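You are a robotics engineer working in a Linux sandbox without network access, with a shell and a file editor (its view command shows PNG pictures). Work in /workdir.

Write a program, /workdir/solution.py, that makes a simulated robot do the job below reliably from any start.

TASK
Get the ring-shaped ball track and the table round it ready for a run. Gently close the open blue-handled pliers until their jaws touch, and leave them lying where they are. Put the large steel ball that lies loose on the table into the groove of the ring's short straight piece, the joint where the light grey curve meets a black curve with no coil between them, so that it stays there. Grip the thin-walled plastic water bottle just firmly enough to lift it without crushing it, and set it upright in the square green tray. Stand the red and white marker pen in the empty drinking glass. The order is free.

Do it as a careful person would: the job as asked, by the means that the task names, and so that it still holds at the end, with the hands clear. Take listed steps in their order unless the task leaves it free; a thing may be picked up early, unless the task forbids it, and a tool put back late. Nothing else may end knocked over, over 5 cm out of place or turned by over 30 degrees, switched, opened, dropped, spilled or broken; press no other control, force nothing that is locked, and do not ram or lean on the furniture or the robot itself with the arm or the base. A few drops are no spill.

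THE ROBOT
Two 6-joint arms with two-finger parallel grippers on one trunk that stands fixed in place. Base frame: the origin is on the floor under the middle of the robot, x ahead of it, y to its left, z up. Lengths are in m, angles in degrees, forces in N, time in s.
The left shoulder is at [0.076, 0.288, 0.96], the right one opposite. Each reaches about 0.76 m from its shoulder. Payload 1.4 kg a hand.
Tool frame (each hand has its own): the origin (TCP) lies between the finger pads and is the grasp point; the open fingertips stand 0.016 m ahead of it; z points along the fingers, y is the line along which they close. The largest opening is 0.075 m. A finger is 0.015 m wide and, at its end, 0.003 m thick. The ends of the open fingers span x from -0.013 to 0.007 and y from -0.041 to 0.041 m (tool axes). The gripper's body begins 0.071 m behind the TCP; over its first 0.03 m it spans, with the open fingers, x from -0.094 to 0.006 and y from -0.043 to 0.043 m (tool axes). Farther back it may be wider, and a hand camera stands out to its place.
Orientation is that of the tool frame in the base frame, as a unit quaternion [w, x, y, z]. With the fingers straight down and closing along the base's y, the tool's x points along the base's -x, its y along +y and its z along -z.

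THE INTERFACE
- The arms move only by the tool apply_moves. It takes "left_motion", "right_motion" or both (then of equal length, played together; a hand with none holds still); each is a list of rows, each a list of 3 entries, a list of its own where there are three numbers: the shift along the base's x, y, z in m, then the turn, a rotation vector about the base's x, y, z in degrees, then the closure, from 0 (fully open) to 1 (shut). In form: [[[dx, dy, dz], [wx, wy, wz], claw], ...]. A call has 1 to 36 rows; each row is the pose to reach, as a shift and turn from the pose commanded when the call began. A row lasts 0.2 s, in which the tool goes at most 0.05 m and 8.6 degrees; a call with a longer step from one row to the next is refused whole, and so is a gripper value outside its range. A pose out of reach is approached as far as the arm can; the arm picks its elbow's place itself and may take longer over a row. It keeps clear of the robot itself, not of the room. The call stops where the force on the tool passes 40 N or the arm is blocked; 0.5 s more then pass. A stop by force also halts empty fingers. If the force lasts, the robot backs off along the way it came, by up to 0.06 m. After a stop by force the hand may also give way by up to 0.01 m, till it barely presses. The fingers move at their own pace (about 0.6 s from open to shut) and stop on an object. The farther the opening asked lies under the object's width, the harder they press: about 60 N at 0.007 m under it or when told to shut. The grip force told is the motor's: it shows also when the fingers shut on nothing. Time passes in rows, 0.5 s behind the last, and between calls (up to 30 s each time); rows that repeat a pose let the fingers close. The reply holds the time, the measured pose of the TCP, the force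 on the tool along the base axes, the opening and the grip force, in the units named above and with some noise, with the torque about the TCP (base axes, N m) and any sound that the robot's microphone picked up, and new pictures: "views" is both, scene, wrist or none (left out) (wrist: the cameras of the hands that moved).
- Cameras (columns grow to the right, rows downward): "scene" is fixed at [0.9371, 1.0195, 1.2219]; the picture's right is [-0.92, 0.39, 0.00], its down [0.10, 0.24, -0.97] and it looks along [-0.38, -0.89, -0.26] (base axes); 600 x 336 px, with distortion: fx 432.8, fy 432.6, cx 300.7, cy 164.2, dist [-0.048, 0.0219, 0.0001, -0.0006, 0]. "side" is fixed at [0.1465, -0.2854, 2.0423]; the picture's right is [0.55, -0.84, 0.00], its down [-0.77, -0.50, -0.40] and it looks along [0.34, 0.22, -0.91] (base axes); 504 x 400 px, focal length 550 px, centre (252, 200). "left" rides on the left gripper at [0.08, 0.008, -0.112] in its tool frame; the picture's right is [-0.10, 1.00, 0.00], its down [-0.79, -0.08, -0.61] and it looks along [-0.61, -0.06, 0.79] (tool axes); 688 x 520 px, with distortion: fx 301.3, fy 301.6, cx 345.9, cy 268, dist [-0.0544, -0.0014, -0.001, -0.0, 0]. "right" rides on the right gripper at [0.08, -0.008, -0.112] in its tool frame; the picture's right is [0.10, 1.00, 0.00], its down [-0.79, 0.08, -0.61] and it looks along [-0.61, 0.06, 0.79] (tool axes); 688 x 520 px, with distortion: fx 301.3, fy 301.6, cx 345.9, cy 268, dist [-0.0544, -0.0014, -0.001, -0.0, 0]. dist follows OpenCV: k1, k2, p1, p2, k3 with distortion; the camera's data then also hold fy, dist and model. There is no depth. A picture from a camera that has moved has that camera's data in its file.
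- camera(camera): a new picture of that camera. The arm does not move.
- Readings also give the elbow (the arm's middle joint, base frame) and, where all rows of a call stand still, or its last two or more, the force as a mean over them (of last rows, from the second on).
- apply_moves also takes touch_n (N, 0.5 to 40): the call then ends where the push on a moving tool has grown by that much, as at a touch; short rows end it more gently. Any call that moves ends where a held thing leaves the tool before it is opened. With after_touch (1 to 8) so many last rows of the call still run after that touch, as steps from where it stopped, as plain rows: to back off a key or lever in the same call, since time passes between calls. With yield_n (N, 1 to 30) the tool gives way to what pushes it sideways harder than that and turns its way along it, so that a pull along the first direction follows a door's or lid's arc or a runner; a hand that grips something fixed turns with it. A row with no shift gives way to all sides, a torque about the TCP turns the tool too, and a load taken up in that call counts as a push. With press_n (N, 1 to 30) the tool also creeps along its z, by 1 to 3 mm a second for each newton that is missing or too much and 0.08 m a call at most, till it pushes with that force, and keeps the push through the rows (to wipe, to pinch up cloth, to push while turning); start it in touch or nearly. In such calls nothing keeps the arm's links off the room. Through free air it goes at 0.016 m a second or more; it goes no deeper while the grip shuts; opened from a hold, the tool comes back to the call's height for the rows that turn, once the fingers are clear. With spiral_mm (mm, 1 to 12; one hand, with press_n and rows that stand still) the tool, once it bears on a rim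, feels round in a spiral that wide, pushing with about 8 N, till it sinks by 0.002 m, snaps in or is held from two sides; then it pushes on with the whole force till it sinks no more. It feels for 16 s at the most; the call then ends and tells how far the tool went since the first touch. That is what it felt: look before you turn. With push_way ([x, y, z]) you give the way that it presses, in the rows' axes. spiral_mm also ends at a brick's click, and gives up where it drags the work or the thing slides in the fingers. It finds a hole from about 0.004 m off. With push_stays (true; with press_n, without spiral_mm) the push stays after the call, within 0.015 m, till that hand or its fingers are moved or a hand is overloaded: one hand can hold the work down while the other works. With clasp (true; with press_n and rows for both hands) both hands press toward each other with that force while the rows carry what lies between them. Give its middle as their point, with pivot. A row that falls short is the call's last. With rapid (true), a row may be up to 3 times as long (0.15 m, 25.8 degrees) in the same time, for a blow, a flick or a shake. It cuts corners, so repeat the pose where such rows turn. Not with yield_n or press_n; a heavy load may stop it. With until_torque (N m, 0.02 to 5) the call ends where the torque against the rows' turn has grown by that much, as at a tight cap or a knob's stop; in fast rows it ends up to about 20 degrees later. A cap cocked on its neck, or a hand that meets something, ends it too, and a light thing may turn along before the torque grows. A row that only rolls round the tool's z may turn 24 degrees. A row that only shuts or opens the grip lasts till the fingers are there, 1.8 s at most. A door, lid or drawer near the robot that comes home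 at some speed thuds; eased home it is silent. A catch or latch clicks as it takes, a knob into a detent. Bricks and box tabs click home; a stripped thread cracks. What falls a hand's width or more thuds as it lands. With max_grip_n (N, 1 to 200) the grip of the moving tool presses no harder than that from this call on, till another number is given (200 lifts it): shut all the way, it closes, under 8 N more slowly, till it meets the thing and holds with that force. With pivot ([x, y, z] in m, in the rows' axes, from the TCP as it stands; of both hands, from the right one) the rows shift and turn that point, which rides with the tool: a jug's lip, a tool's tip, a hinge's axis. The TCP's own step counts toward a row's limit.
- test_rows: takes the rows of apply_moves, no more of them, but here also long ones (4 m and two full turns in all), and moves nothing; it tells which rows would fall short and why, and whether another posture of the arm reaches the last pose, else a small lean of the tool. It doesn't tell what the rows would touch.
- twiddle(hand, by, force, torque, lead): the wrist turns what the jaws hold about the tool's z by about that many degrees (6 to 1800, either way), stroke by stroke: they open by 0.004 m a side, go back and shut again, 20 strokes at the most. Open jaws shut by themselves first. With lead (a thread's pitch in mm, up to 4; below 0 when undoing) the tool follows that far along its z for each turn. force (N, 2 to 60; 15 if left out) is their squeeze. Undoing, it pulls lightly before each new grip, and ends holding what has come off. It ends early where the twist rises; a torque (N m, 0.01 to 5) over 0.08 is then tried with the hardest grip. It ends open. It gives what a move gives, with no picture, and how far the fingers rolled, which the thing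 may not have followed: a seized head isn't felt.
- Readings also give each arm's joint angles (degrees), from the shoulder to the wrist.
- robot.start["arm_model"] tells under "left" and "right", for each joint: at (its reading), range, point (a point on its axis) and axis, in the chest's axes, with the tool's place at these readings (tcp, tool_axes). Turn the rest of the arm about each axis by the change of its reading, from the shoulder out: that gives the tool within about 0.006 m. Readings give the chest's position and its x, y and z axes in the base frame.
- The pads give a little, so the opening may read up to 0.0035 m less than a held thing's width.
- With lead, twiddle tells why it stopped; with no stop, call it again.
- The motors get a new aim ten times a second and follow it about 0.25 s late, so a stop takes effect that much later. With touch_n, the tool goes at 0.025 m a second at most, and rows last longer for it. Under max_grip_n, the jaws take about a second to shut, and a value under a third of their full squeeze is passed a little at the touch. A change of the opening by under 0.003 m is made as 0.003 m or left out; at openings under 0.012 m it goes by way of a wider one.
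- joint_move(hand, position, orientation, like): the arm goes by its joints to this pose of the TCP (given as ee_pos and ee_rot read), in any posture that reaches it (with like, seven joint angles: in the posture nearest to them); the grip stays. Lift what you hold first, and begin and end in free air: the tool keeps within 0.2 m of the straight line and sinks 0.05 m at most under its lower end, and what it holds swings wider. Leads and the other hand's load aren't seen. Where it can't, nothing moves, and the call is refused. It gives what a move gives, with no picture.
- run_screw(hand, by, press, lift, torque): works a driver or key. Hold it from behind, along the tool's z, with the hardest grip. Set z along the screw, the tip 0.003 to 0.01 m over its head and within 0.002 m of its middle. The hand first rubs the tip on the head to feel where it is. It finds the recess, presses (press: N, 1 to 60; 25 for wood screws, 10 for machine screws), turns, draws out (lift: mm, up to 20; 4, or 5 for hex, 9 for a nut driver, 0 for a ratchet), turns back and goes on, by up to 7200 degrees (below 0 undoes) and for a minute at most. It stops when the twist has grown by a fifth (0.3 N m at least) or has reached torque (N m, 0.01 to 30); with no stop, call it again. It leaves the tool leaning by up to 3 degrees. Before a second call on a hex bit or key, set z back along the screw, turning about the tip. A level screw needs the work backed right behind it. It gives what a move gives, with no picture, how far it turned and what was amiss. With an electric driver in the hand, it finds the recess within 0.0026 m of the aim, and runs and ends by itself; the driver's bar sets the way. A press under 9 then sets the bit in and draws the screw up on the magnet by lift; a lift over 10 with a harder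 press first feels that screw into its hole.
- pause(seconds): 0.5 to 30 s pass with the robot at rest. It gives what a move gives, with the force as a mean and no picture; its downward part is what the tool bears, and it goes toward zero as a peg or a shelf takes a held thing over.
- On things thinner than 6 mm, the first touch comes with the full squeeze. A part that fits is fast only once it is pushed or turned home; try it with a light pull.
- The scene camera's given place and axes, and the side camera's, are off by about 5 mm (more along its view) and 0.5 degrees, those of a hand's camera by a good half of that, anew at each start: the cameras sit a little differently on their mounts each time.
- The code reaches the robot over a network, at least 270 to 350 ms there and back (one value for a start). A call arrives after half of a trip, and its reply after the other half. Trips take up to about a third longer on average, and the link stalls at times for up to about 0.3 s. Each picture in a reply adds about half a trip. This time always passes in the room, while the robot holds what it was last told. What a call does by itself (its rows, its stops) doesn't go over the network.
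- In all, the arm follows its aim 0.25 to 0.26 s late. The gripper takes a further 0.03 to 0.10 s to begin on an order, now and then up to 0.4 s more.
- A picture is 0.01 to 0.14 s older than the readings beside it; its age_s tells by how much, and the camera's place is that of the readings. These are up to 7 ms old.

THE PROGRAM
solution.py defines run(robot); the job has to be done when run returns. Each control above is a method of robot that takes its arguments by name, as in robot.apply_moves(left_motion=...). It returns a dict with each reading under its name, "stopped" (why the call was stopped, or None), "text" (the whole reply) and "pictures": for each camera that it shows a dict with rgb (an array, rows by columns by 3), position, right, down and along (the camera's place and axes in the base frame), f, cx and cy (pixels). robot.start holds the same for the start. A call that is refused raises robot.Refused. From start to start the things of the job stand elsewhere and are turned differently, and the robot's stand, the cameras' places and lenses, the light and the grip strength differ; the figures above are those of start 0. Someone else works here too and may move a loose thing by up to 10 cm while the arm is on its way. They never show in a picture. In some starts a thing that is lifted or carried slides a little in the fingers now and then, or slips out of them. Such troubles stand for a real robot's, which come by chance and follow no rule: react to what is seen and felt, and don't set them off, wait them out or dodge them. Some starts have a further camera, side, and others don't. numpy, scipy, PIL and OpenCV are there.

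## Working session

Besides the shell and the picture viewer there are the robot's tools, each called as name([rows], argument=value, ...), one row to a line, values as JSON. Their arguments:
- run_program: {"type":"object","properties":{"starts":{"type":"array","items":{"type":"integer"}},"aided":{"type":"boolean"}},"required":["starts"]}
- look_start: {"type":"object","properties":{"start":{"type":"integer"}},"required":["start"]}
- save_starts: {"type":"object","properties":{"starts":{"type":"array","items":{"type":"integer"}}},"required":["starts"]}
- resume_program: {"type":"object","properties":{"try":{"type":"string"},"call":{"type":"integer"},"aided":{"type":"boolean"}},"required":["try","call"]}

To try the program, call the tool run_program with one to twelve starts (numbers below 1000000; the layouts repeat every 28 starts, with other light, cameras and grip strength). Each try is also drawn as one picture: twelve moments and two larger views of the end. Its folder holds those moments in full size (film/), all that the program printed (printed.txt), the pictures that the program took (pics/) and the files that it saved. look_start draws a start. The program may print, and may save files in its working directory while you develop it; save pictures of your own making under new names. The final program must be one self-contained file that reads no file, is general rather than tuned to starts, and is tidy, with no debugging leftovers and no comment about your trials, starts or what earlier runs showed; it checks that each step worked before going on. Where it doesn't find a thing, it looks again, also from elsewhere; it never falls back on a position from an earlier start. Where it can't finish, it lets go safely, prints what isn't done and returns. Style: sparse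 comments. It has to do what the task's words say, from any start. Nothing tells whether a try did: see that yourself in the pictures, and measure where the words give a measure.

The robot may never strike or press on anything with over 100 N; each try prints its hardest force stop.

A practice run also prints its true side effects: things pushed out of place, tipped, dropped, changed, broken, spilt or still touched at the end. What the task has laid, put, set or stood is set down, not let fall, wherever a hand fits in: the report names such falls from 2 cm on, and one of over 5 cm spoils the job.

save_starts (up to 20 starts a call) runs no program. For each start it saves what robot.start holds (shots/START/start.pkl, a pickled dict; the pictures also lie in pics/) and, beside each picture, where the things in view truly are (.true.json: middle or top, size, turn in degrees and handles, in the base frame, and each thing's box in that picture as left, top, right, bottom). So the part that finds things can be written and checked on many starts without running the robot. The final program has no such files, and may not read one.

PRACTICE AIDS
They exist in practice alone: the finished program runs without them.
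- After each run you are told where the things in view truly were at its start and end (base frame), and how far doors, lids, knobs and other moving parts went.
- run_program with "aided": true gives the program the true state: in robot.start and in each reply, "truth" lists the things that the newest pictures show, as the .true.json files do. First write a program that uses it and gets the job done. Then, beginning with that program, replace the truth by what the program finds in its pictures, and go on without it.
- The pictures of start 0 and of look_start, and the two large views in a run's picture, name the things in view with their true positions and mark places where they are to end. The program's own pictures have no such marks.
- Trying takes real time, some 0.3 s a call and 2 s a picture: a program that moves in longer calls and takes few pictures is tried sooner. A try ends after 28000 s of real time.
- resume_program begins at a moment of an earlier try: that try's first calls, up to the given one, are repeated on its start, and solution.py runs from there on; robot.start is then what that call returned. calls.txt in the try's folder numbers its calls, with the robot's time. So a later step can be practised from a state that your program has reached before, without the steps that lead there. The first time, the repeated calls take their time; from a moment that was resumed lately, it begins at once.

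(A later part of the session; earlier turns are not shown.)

View /tmp/m.png

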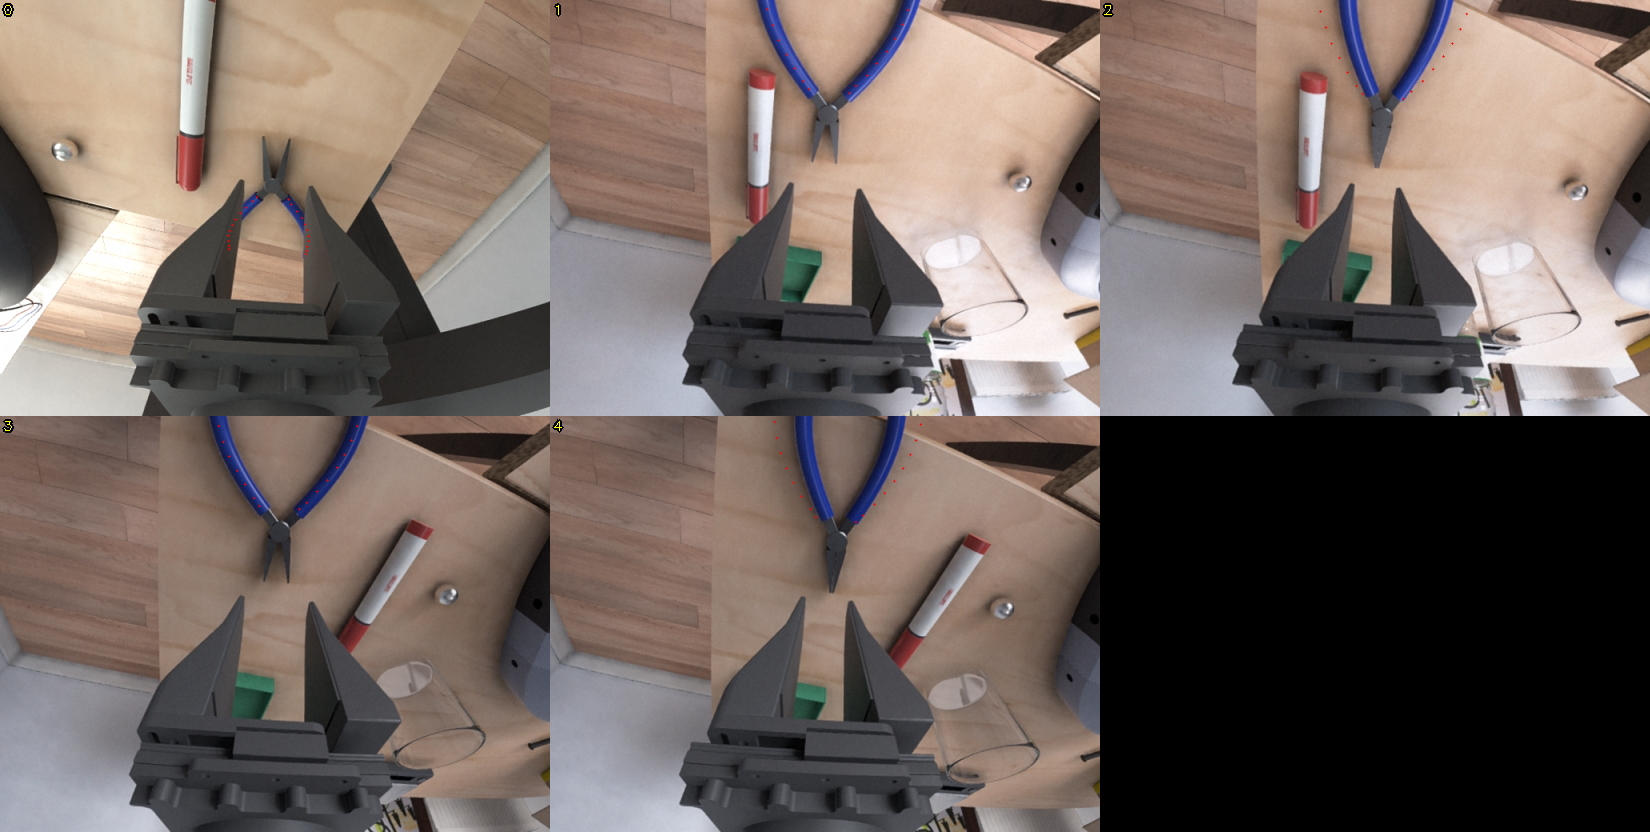

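```bash
cd /workdir; ls; ls src dev runs; wc -l src/*.py
```

```text
dev
pics
runs
shots
solution.py
src
start0
dev:
005_start0.cal
005_start0.cal2
005_start0.gt
005_start0.things
005_start1.cal
005_start1.cal2
005_start1.gt
005_start1.things
006_start0.cal2
006_start0.free
006_start0.things
008_start11.cal2
008_start11.free
008_start11.things
008_start16.cal2
008_start16.free
008_start16.things
008_start17.cal2
008_start17.free
008_start17.things
008_start18.cal2
008_start18.free
008_start18.things
008_start2.cal2
008_start2.free
008_start2.things
008_start21.cal2
008_start21.free
008_start21.things
008_start3.cal2
008_start3.free
008_start5.cal2
008_start5.free
008_start5.things
008_start6.cal2
008_start6.free
008_start6.things
008_start7.cal2
008_start7.free
008_start7.things
009_start3.free
011_start1.cal2
011_start1.things
build.sh
calls.py
core0.py
ed.py
gauge.py
guard.py
k0.py
kinfit.py
lib.py
lib0.py
mock.py
mock0.py
mont.py
rec.py
restore.py
sfm.py
summ.py
t_cal.py
t_free.py
t_model.py
t_obj.py
t_ring.py
t_ring2.py
t_see.py
t_survey.py
t_tip.py
truth.py
x1.py
x2.py
x3.py
x4.py
x5.py
x6.py
x7.py
y1.py
y2.py
y3.py
y4.py

runs:
003_start0
004_start0
004_start1
004_start4
005_start0
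005_start1
006_start0
007_start0
008_start11
008_start16
008_start17
008_start18
008_start2
008_start21
008_start3
008_start5
008_start6
008_start7
009_start3
010_start3
011_start1
012_start2
012_start4
012_start5
013_start2
014_start5

src:
a_kin.py
b_cal.py
c_see.py
d_solids.py
e_arm.py
f_job.py
g_tasks.py
  145 src/a_kin.py
  286 src/b_cal.py
  236 src/c_see.py
   92 src/d_solids.py
  266 src/e_arm.py
  114 src/f_job.py
  195 src/g_tasks.py
 1334 total
```

```bash
cd /workdir; cat src/a_kin.py src/b_cal.py
```

```text
"""Closes the pliers, seats the ball, stands the pen in the glass and sets the bottle in the tray."""
from dataclasses import dataclass
from itertools import combinations, product

import cv2
import numpy as np
from scipy.sparse.csgraph import dijkstra
from scipy.spatial.transform import Rotation

HANDS = ("left", "right")
SIDE = {"left": 1.0, "right": -1.0}
UP = np.array([0.0, 0.0, 1.0])

# Shapes of the things, in metres.
BALL_RADIUS = 0.009
PEN_RADIUS, PEN_HALF = 0.009, 0.068
GLASS_RADIUS, GLASS_TOP, GLASS_FLOOR = 0.039, 0.092, 0.011
BOTTLE_RADIUS, BOTTLE_TOP, LID_RADIUS = 0.032, 0.216, 0.016
BOTTLE_WEIGHT, BOTTLE_FORCE = 2.8, 6
TRAY_HALF, TRAY_TOP = 0.05, 0.02
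# One handle of the shut pliers, from the pivot.
HANDLE = np.array([[-0.0185, 0.0104], [-0.0240, 0.0135], [-0.0326, 0.0179], [-0.0410, 0.0214], [-0.0494, 0.0244],
                   [-0.0574, 0.0262], [-0.0654, 0.0272], [-0.0730, 0.0269], [-0.0805, 0.0258], [-0.0873, 0.0243],
                   [-0.0920, 0.0232]])
STRAIGHT, CURVE_RADIUS, GROOVE_HEIGHT = 0.04, 0.15, 0.051
# Corners of the track's cross-section: inward from the groove, height, and the side that is solid.
TRACK_CORNERS = [(-0.033, 0.0, 1), (-0.033, 0.041, 1), (-0.01, 0.063, -1), (0.0095, 0.054, -1), (0.0235, 0.0385, -1),
                 (0.0235, 0.0, -1)]


class Failed(Exception):
    """A step did not work out."""


def unit(v):
    return v / np.maximum(np.linalg.norm(v, axis=-1, keepdims=True), 1e-12)


def norm(v):
    return np.linalg.norm(v, axis=-1)


def turn(axis, degrees):
    a = np.radians(np.asarray(degrees, float))
    i, j = (axis + 1) % 3, (axis + 2) % 3
    m = np.zeros(a.shape + (3, 3))
    m[..., axis, axis] = 1
    m[..., i, i] = m[..., j, j] = np.cos(a)
    m[..., j, i] = np.sin(a)
    m[..., i, j] = -np.sin(a)
    return m


def level(degrees):
    return turn(2, degrees)[..., 0]


def bearing(v):
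    return np.degrees(np.arctan2(v[..., 1], v[..., 0]))


def rotvec(m):
    return Rotation.from_matrix(m).as_rotvec()


def rotmat(v):
    return Rotation.from_rotvec(v).as_matrix()


def grid(*axes):
    return np.array(list(product(*axes)), float)


def circle(radius, count=24):
    return radius * level(np.arange(count) * 360 / count)[:, :2]


# ---------------------------------------------------------------- kinematics

# Joints, in degrees: yaw, shoulder, elbow, wrist pitch, wrist swing, roll.
LOWER = np.array([-148.0, -88, 13.8, -88, -88, -118])
UPPER = np.array([148.0, 118, 175, 88, 88, 118])
UPPER_ARM = np.array([0, 0, 0.264])
FOREARM = np.array([0.245, 0, 0.06])
WRIST = np.array([0, 0, -0.074])
TOOL = np.array([0.044, 0, 0.1663])
SHOULDER = np.array([0.02, 0, 0])
FINGERS_DOWN = np.diag([-1.0, 1, -1])


def arm_base(hand):
    return np.array([0.06, 0.3 * SIDE[hand], 0.96])


def from_reading(hand, r):
    s = SIDE[hand]
    return np.array([-s * r[0], r[1], r[3], r[4], s * (r[5] - 90), s * r[6]])


def to_reading(hand, q):
    s = SIDE[hand]
    return [float(a) for a in (-s * q[0], q[1], 0, q[2], q[3], 90 + s * q[4], s * q[5])]


def links(hand, q):
    """Origin and axes of the upper arm, forearm, wrist and tool."""
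    yaw, shoulder, elbow, pitch, swing, roll = np.moveaxis(np.asarray(q, float), -1, 0)
    base = turn(2, yaw)
    r1 = base @ turn(1, shoulder)
    r2 = base @ turn(1, shoulder + elbow - 90)
    r3 = base @ turn(1, shoulder + elbow + pitch - 180)
    r4 = r3 @ turn(0, swing) @ turn(2, roll) @ FINGERS_DOWN
    p1 = arm_base(hand) + base @ SHOULDER
    p2 = p1 + r1 @ UPPER_ARM
    p3 = p2 + r2 @ FOREARM
    return (p1, r1), (p2, r2), (p3, r3), (p3 + r3 @ WRIST + r4 @ TOOL, r4)


def forward(hand, q):
    return links(hand, q)[3]


def inverse(hand, p, r):
    """Elbow-up joint angles for tool poses; NaN where out of reach."""
    w = p - r @ TOOL - arm_base(hand)
    yaw = bearing(w)
    m = turn(2, -yaw) @ r @ FINGERS_DOWN
    lean = np.arctan2(m[..., 0, 2], m[..., 2, 2])
    lean = np.where(lean > np.pi / 2, lean - 2 * np.pi, lean)
    swing = -np.arcsin(np.clip(m[..., 1, 2], -1, 1))
    roll = np.arctan2(m[..., 1, 0], m[..., 1, 1])
    out = norm(w[..., :2]) - SHOULDER[0] - WRIST[2] * np.sin(lean)
    up = w[..., 2] - WRIST[2] * np.cos(lean)
    a, b = norm(UPPER_ARM), norm(FOREARM)
    cosine = (out**2 + up**2 - a * a - b * b) / (2 * a * b)
    bend = np.arccos(np.where(np.abs(cosine) <= 1, cosine, np.nan))
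    shoulder = np.arctan2(out, up) - np.arctan2(b * np.sin(bend), a + b * np.cos(bend))
    elbow = bend + np.arctan2(FOREARM[2], FOREARM[0])
    rest = np.stack([shoulder, elbow, lean + np.pi - shoulder - elbow, swing, roll], -1)
    return np.concatenate([yaw[..., None], np.degrees(rest)], -1)


def tool_axes(heading, tilt, roll=0.0, swing=0.0):
    """Fingers tilted from straight down toward the heading."""
    return turn(2, heading) @ turn(1, -np.asarray(tilt)) @ turn(0, swing) @ turn(2, roll) @ FINGERS_DOWN


# ---------------------------------------------------------------- cameras and calibration

CAMERA_AT = {h: np.array([0.08, 0.008 * SIDE[h], -0.1112]) for h in HANDS}
FINGERTIPS = np.array([[0.0056, -0.0395, 0.0153], [0.0056, 0.0395, 0.0153]])
# Errors of an arm: joint offsets (degrees), the camera mount's turn (degrees) and shift (mm), the give of
# shoulder, elbow and wrist under their own weight (degrees per N m), and the tool's shift at WORK_POSE (mm).
ARM_USUAL = np.r_[np.zeros(12), 0.03, 0.08, 0.25, np.zeros(3)]
ARM_SPREAD = np.array([0.6, 0.6, 0.8, 3.5, 2.0, 3.5, 0.3, 0.3, 0.3, 3.0, 3.0, 3.0, 0.03, 0.08, 0.15, 6.0, 6.0, 6.0])
WORK_POSE = np.array([15.0, 50, 85, 30, 0, 0])
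POSTURE_SPREAD = np.r_[0.2, 0.2, 0.2, 0.4, 0.4, 0.4, np.full(9, 1e-4), 1.5, 1.5, 1.5]
PICTURE_SPREAD = np.array([0.0015] * 3 + [0.0004] * 3)


def joint_error(errors, q):
    shoulder, elbow, pitch = np.moveaxis(np.radians(q[..., 1:4]), -1, 0)
    on_wrist = 1.3 * np.sin(shoulder + elbow + pitch) * np.cos(np.radians(q[..., 4]))
    on_elbow = on_wrist + 4.4 * np.sin(shoulder + elbow - 0.24)
    on_shoulder = on_elbow + 7.8 * np.sin(shoulder)
    error = np.broadcast_to(errors[:6], q.shape).copy()
    error[..., 1:4] += errors[12:15] * np.stack([on_shoulder, on_elbow, on_wrist], -1)
    return error


def mirrored(hand, q):
    return np.asarray(q, float) * [-SIDE[hand], 1, 1, 1, -SIDE[hand], -SIDE[hand]]


def base_shift(hand, errors):
    q = mirrored(hand, WORK_POSE)
    return errors[15:] / 1000 + forward(hand, q)[0] - forward(hand, q + joint_error(errors, q))[0]


def true_pose(hand, errors, q):
    p, r = forward(hand, q + joint_error(errors, q))
    return p + base_shift(hand, errors), r


class View:
    """A hand camera's picture with the pose it was taken from."""

    def __init__(self, hand, picture, reading, in_front=()):
        self.hand = hand
        self.rgb = np.ascontiguousarray(picture["rgb"])
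        self.size = self.rgb.shape[1::-1]
        self.focal = np.array([picture["f"], picture.get("fy", picture["f"])])
        self.centre = np.array([picture["cx"], picture["cy"]])
        self.dist = np.array(picture.get("dist", np.zeros(5)), float)
        self.joints = from_reading(hand, reading[hand + "_joint angles"])
        self.gap = reading[hand + "_finger_gap"]
        read_axes = rotmat(rotvec(np.stack([picture[k] for k in ("right", "down", "along")], 1)))
        self.mount = forward(hand, self.joints)[1].T @ read_axes
        self.in_front = in_front
        self.cache = {}
        self.place(ARM_USUAL)

    def place(self, errors):
        self.errors = errors
        self.at, self.axes = self.pose_with(errors)

    def pose_with(self, errors):
        p, r = true_pose(self.hand, errors, self.joints)
        return p + r @ (CAMERA_AT[self.hand] + errors[9:12] / 1000), r @ rotmat(np.radians(errors[6:9])) @ self.mount

    def pixels_on_tool(self, errors, points):
        p, r = true_pose(self.hand, errors, self.joints)
        at, axes = self.pose_with(errors)
        return self.pixels((p + points @ r.T - at) @ axes)

    def pixels(self, local):
        depth = np.maximum(local[..., 2], 1e-4)
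        x, y = local[..., 0] / depth, local[..., 1] / depth
        k1, k2, p1, p2, k3 = self.dist
        r2 = np.minimum(x * x + y * y, 3.2)
        gain = 1 + r2 * (k1 + r2 * (k2 + r2 * k3))
        u = x * gain + 2 * p1 * x * y + p2 * (r2 + 2 * x * x)
        v = y * gain + 2 * p2 * x * y + p1 * (r2 + 2 * y * y)
        pixels = np.stack([u, v], -1) * self.focal + self.centre
        return np.where((x * x + y * y < 3.2)[..., None], pixels, -999.0)

    def project(self, points):
        return self.pixels((points - self.at) @ self.axes)

    def local_rays(self, pixels):
        matrix = np.array([[self.focal[0], 0, self.centre[0]], [0, self.focal[1], self.centre[1]], [0, 0, 1]])
        flat = cv2.undistortPoints(np.asarray(pixels, float).reshape(-1, 1, 2), matrix, self.dist)[:, 0]
        return unit(np.c_[flat, np.ones(len(flat))])

    def layer(self, make):
        if make not in self.cache:
            self.cache[make] = make(self)
        return self.cache[make]


def hand_parts(gap):
    """Corner points, in the tool frame, of convex pieces that cover what a hand's camera sees of it."""
    profile = np.array([[0.007, 0.016, 0.003], [-0.009, 0.016, 0.003], [0.007, -0.056, 0.028],
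                        [-0.05, -0.056, 0.028], [-0.088, -0.056, 0.006], [0.007, -0.066, 0.028]])
    parts = [grid([-0.094, 0.006], [-0.05, 0.05], [-0.062, -0.1])]
    for side in (-1, 1):
        parts.append(np.array([[x, side * (gap / 2 + k * t), z] for x, z, t in profile for k in (0, 1)]))
        parts.append(grid([-0.09, 0.007], [side * (gap / 2 + 0.028), 0], [-0.057, -0.07]))
    return parts


def unhidden(view):
    """1 where the picture is clear of the robot and what it holds."""
    mask = np.ones(view.size[::-1], np.uint8)
    for part in hand_parts(view.gap):
        pixels = view.pixels_on_tool(view.errors, part)
        cv2.fillConvexPoly(mask, cv2.convexHull(pixels[pixels[:, 0] > -900].round().astype(np.int32)), 0)
    for ball in view.in_front:
        local = (ball[:3] - view.at) @ view.axes
        rim = view.pixels(local + ball[3] * circle(1, 8) @ np.linalg.svd(local[None])[2][1:])
        if (rim[:, 0] > -900).sum() > 2:
            cv2.fillConvexPoly(mask, cv2.convexHull(rim[rim[:, 0] > -900].round().astype(np.int32)), 0)
    return cv2.erode(mask, np.ones((7, 7), np.uint8))


def find_fingertips(views):
    """Pixels of the two open fingertips: the hand is what stays dark in all its pictures."""
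    steady = np.percentile([v.rgb.max(2) for v in views], 70, axis=0).astype(np.float32)
    tips = []
    for guess in views[0].pixels_on_tool(ARM_USUAL, FINGERTIPS):
        x, y = np.round(guess).astype(int) - [32, 30]
        patch = cv2.resize(steady[y:y + 72, x:x + 64], None, fx=4, fy=4, interpolation=cv2.INTER_CUBIC)
        dark = patch < (np.percentile(patch[-24:], 10) + np.median(patch[:100])) / 2
        count, labels = cv2.connectedComponents(dark.astype(np.uint8))
        at_foot = np.bincount(labels[-1], minlength=count + 1)[1:]
        rows, columns = np.nonzero(labels == at_foot.argmax() + 1)
        if len(rows) < 500 or rows.min() < 3:
            return None
        top = rows <= np.sort(rows)[40] + 16
        tips.append(np.array([columns[top].mean(), rows[top].mean()]) / 4 - 0.375 + [x, y])
    return np.array(tips)


def features(view):
    grey = cv2.GaussianBlur(cv2.cvtColor(view.rgb, cv2.COLOR_RGB2GRAY), (0, 0), 0.7)
    grey = cv2.createCLAHE(3, (6, 6)).apply(grey)
    sift = cv2.SIFT_create(2500, 3, 0.02, 10, 1.6, True)
    points, codes = sift.detectAndCompute(grey, cv2.erode(unhidden(view), np.ones((13, 13), np.uint8)))
    if len(points) < 8:
        return np.zeros((0, 3)), np.zeros((0, 128), np.float32)
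    return view.local_rays([p.pt for p in points]), np.sqrt(codes / codes.sum(1, keepdims=True))


def match(a, b, gate):
    """Rays to the same spots in two views, sought within gate radians of the epipolar plane."""
    (rays_a, codes_a), (rays_b, codes_b) = a.layer(features), b.layer(features)
    if min(len(rays_a), len(rays_b)) < 8 or norm(b.at - a.at) < 0.02:
        return rays_a[:0], rays_b[:0]
    base = unit(b.at - a.at)
    da, db = (rays_a @ a.axes.T).astype(np.float32), (rays_b @ b.axes.T).astype(np.float32)
    likeness = codes_a @ codes_b.T
    likeness[np.abs(unit(np.cross(base, da)).astype(np.float32) @ db.T) > gate] = 0
    likeness[(da @ base)[:, None] < (db @ base)[None] - gate] = 0
    rows, best = np.arange(len(da)), likeness.argmax(1)
    first = likeness[rows, best]
    mutual = first >= likeness.max(0)[best]
    likeness[rows, best] = 0
    keep = mutual & (first > 0.9) & (1 - first < 0.6 * (1 - likeness.max(1)))
    return rays_a[keep], rays_b[best[keep]]


def epipolar_misses(a, b, rays_a, rays_b):
    """Misses in pixels, and their slopes by the turn and shift of both cameras."""
    da, db, base = rays_a @ a.axes.T, rays_b @ b.axes.T, b.at - a.at
    across_a, across_b, normal = np.cross(db, base), np.cross(base, da), np.cross(da, db)
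    size = np.maximum(np.hypot(norm(across_a), norm(across_b)), 0.2 * norm(base))[:, None]
    miss, on_a, on_b = (normal @ base)[:, None] / size, (da @ base)[:, None], (db @ base)[:, None]
    stretch = 2 * base - on_a * da - on_b * db
    slope = np.c_[np.cross(da, across_a), -normal, np.cross(db, across_b), normal]
    slope -= miss / size * np.c_[on_a * across_b, -stretch, -on_b * across_a, stretch]
    return a.focal[0] * miss[:, 0], a.focal[0] * slope / size


def crossing_heights(a, b, rays_a, rays_b):
    """Heights at which matched rays cross, with the same slopes, and how sure each height is."""
    def heights(move):
        da, db = rays_a @ (rotmat(move[:3]) @ a.axes).T, rays_b @ (rotmat(move[6:9]) @ b.axes).T
        at, normal = a.at + move[3:6], np.cross(da, db)
        depth = np.sum(np.cross(b.at + move[9:] - at, db) * normal, 1) / (norm(normal) ** 2 + 1e-9)
        return at[2] + da[:, 2] * depth

    height = heights(np.zeros(12))
    slope = np.stack([(heights(step) - height) / 1e-5 for step in np.eye(12) * 1e-5], 1)
    return height, slope, 0.4 / a.focal[0] * norm(slope[:, [0, 1, 2, 6, 7, 8]]) + 0.0003


def pose_slope(view):
    """How the camera turns and shifts with each of its arm's errors."""
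    at, axes = view.pose_with(view.errors)
    poses = [view.pose_with(view.errors + step) for step in np.eye(len(ARM_USUAL)) * 0.01]
    return np.array([np.r_[rotvec(r @ axes.T), p - at] for p, r in poses]).T / 0.01


def fingertip_misses(view, tips):
    def miss(errors):
        return (view.pixels_on_tool(errors, FINGERTIPS) - tips).ravel() / 0.4

    now = miss(view.errors)
    return now, np.stack([(miss(view.errors + step) - now) / 0.01 for step in np.eye(len(ARM_USUAL)) * 0.01], 1)


def robust(miss, slope):
    weight = 1 / (1 + miss * miss)
    return miss * weight, slope * weight[:, None]


def newton_step(terms):
    miss, slope = (np.concatenate(part) for part in zip(*terms))
    return -np.linalg.solve(slope.T @ slope, slope.T @ miss)


class Calibration:
    """The arms' errors and the table's height that make the survey pictures agree."""

    def __init__(self, views):
        self.views = views
        size = len(ARM_USUAL)
        usual = np.r_[ARM_USUAL, ARM_USUAL, np.zeros(6 * len(views) + 1)]
        spread = np.r_[ARM_SPREAD, ARM_SPREAD, np.tile(PICTURE_SPREAD, len(views)), 1e3]
        self._apply(usual)
        own = [[view for view in views if view.hand == hand] for hand in HANDS]
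        tips = [find_fingertips(group) for group in own]
        x = usual
        for fine, gate, scales in ((False, 0.25, np.geomspace(30, 1, 18)), (True, 0.008, np.geomspace(2, 0.8, 8))):
            pairs = [(i, j, *match(views[i], views[j], gate)) for i, j in combinations(range(len(views)), 2)]
            pairs = [pair for pair in pairs if len(pair[2]) >= 6]
            if fine:
                x[-1] = self._table_level(pairs)
            for scale in scales:
                slopes = np.zeros((len(views), 6, len(x)))
                for k, view in enumerate(views):
                    slopes[k, :, size * HANDS.index(view.hand) + np.arange(size)] = pose_slope(view).T
                    slopes[k, :, 2 * size + 6 * k + np.arange(6)] = np.eye(6)
                terms = [((x - usual) / spread, np.diag(1 / spread))]
                for i, j, rays_a, rays_b in pairs:
                    both = np.r_[slopes[i], slopes[j]]
                    miss, slope = epipolar_misses(views[i], views[j], rays_a, rays_b)
                    terms.append(robust(miss / scale, slope @ both / scale))
                    if fine:
                        height, slope, doubt = crossing_heights(views[i], views[j], rays_a, rays_b)
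                        slope = slope @ both - np.eye(len(x))[-1]
                        weight = (np.abs(miss) < 1.2) / (2 * scale * doubt)
                        terms.append(robust((height - x[-1]) * weight, slope * weight[:, None]))
                for n in range(2):
                    if tips[n] is not None:
                        miss, slope = fingertip_misses(own[n][0], tips[n])
                        terms.append((miss, np.pad(slope, ((0, 0), (n * size, len(x) - (n + 1) * size)))))
                x = x + newton_step(terms)
                self._apply(x)
        self._table_level(pairs)
        self.table = x[-1]

    def _apply(self, x):
        size = len(ARM_USUAL)
        self.errors = dict(zip(HANDS, x[:2 * size].reshape(2, size)))
        for view, own in zip(self.views, x[2 * size:-1].reshape(-1, 6)):
            view.place(self.errors[view.hand])
            view.axes, view.at = rotmat(own[:3]) @ view.axes, view.at + own[3:]

    def _table_level(self, pairs):
        levels = np.arange(0.6, 0.9, 0.0005)
        votes = np.zeros(len(levels))
        for i, j, *rays in pairs:
            height, _, doubt = crossing_heights(self.views[i], self.views[j], *rays)
            good = (np.abs(epipolar_misses(self.views[i], self.views[j], *rays)[0]) < 0.8) & (doubt < 0.004)
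            votes += np.exp(-0.5 * ((height[good] - levels[:, None]) / 0.002) ** 2).sum(1)
        self.support = votes.max()
        return levels[votes.argmax()]

    def locate(self, view):
        """Refits the arm's errors, for this picture's posture, to what the picture shares with the survey."""
        usual = self.errors[view.hand]
        view.place(usual)
        pairs = [(other, *match(view, other, 0.03)) for other in self.views]
        for scale in np.geomspace(5, 0.8, 9):
            miss, slope = (np.concatenate(part) for part in zip(*(epipolar_misses(view, *pair) for pair in pairs)))
            prior = (view.errors - usual) / POSTURE_SPREAD, np.diag(1 / POSTURE_SPREAD)
            view.place(view.errors + newton_step([prior, robust(miss / scale, slope[:, :6] @ pose_slope(view) / scale)]))
        view.support = np.sum(np.abs(miss) < 1)
        if view.support < 40:
            view.place(usual)
```

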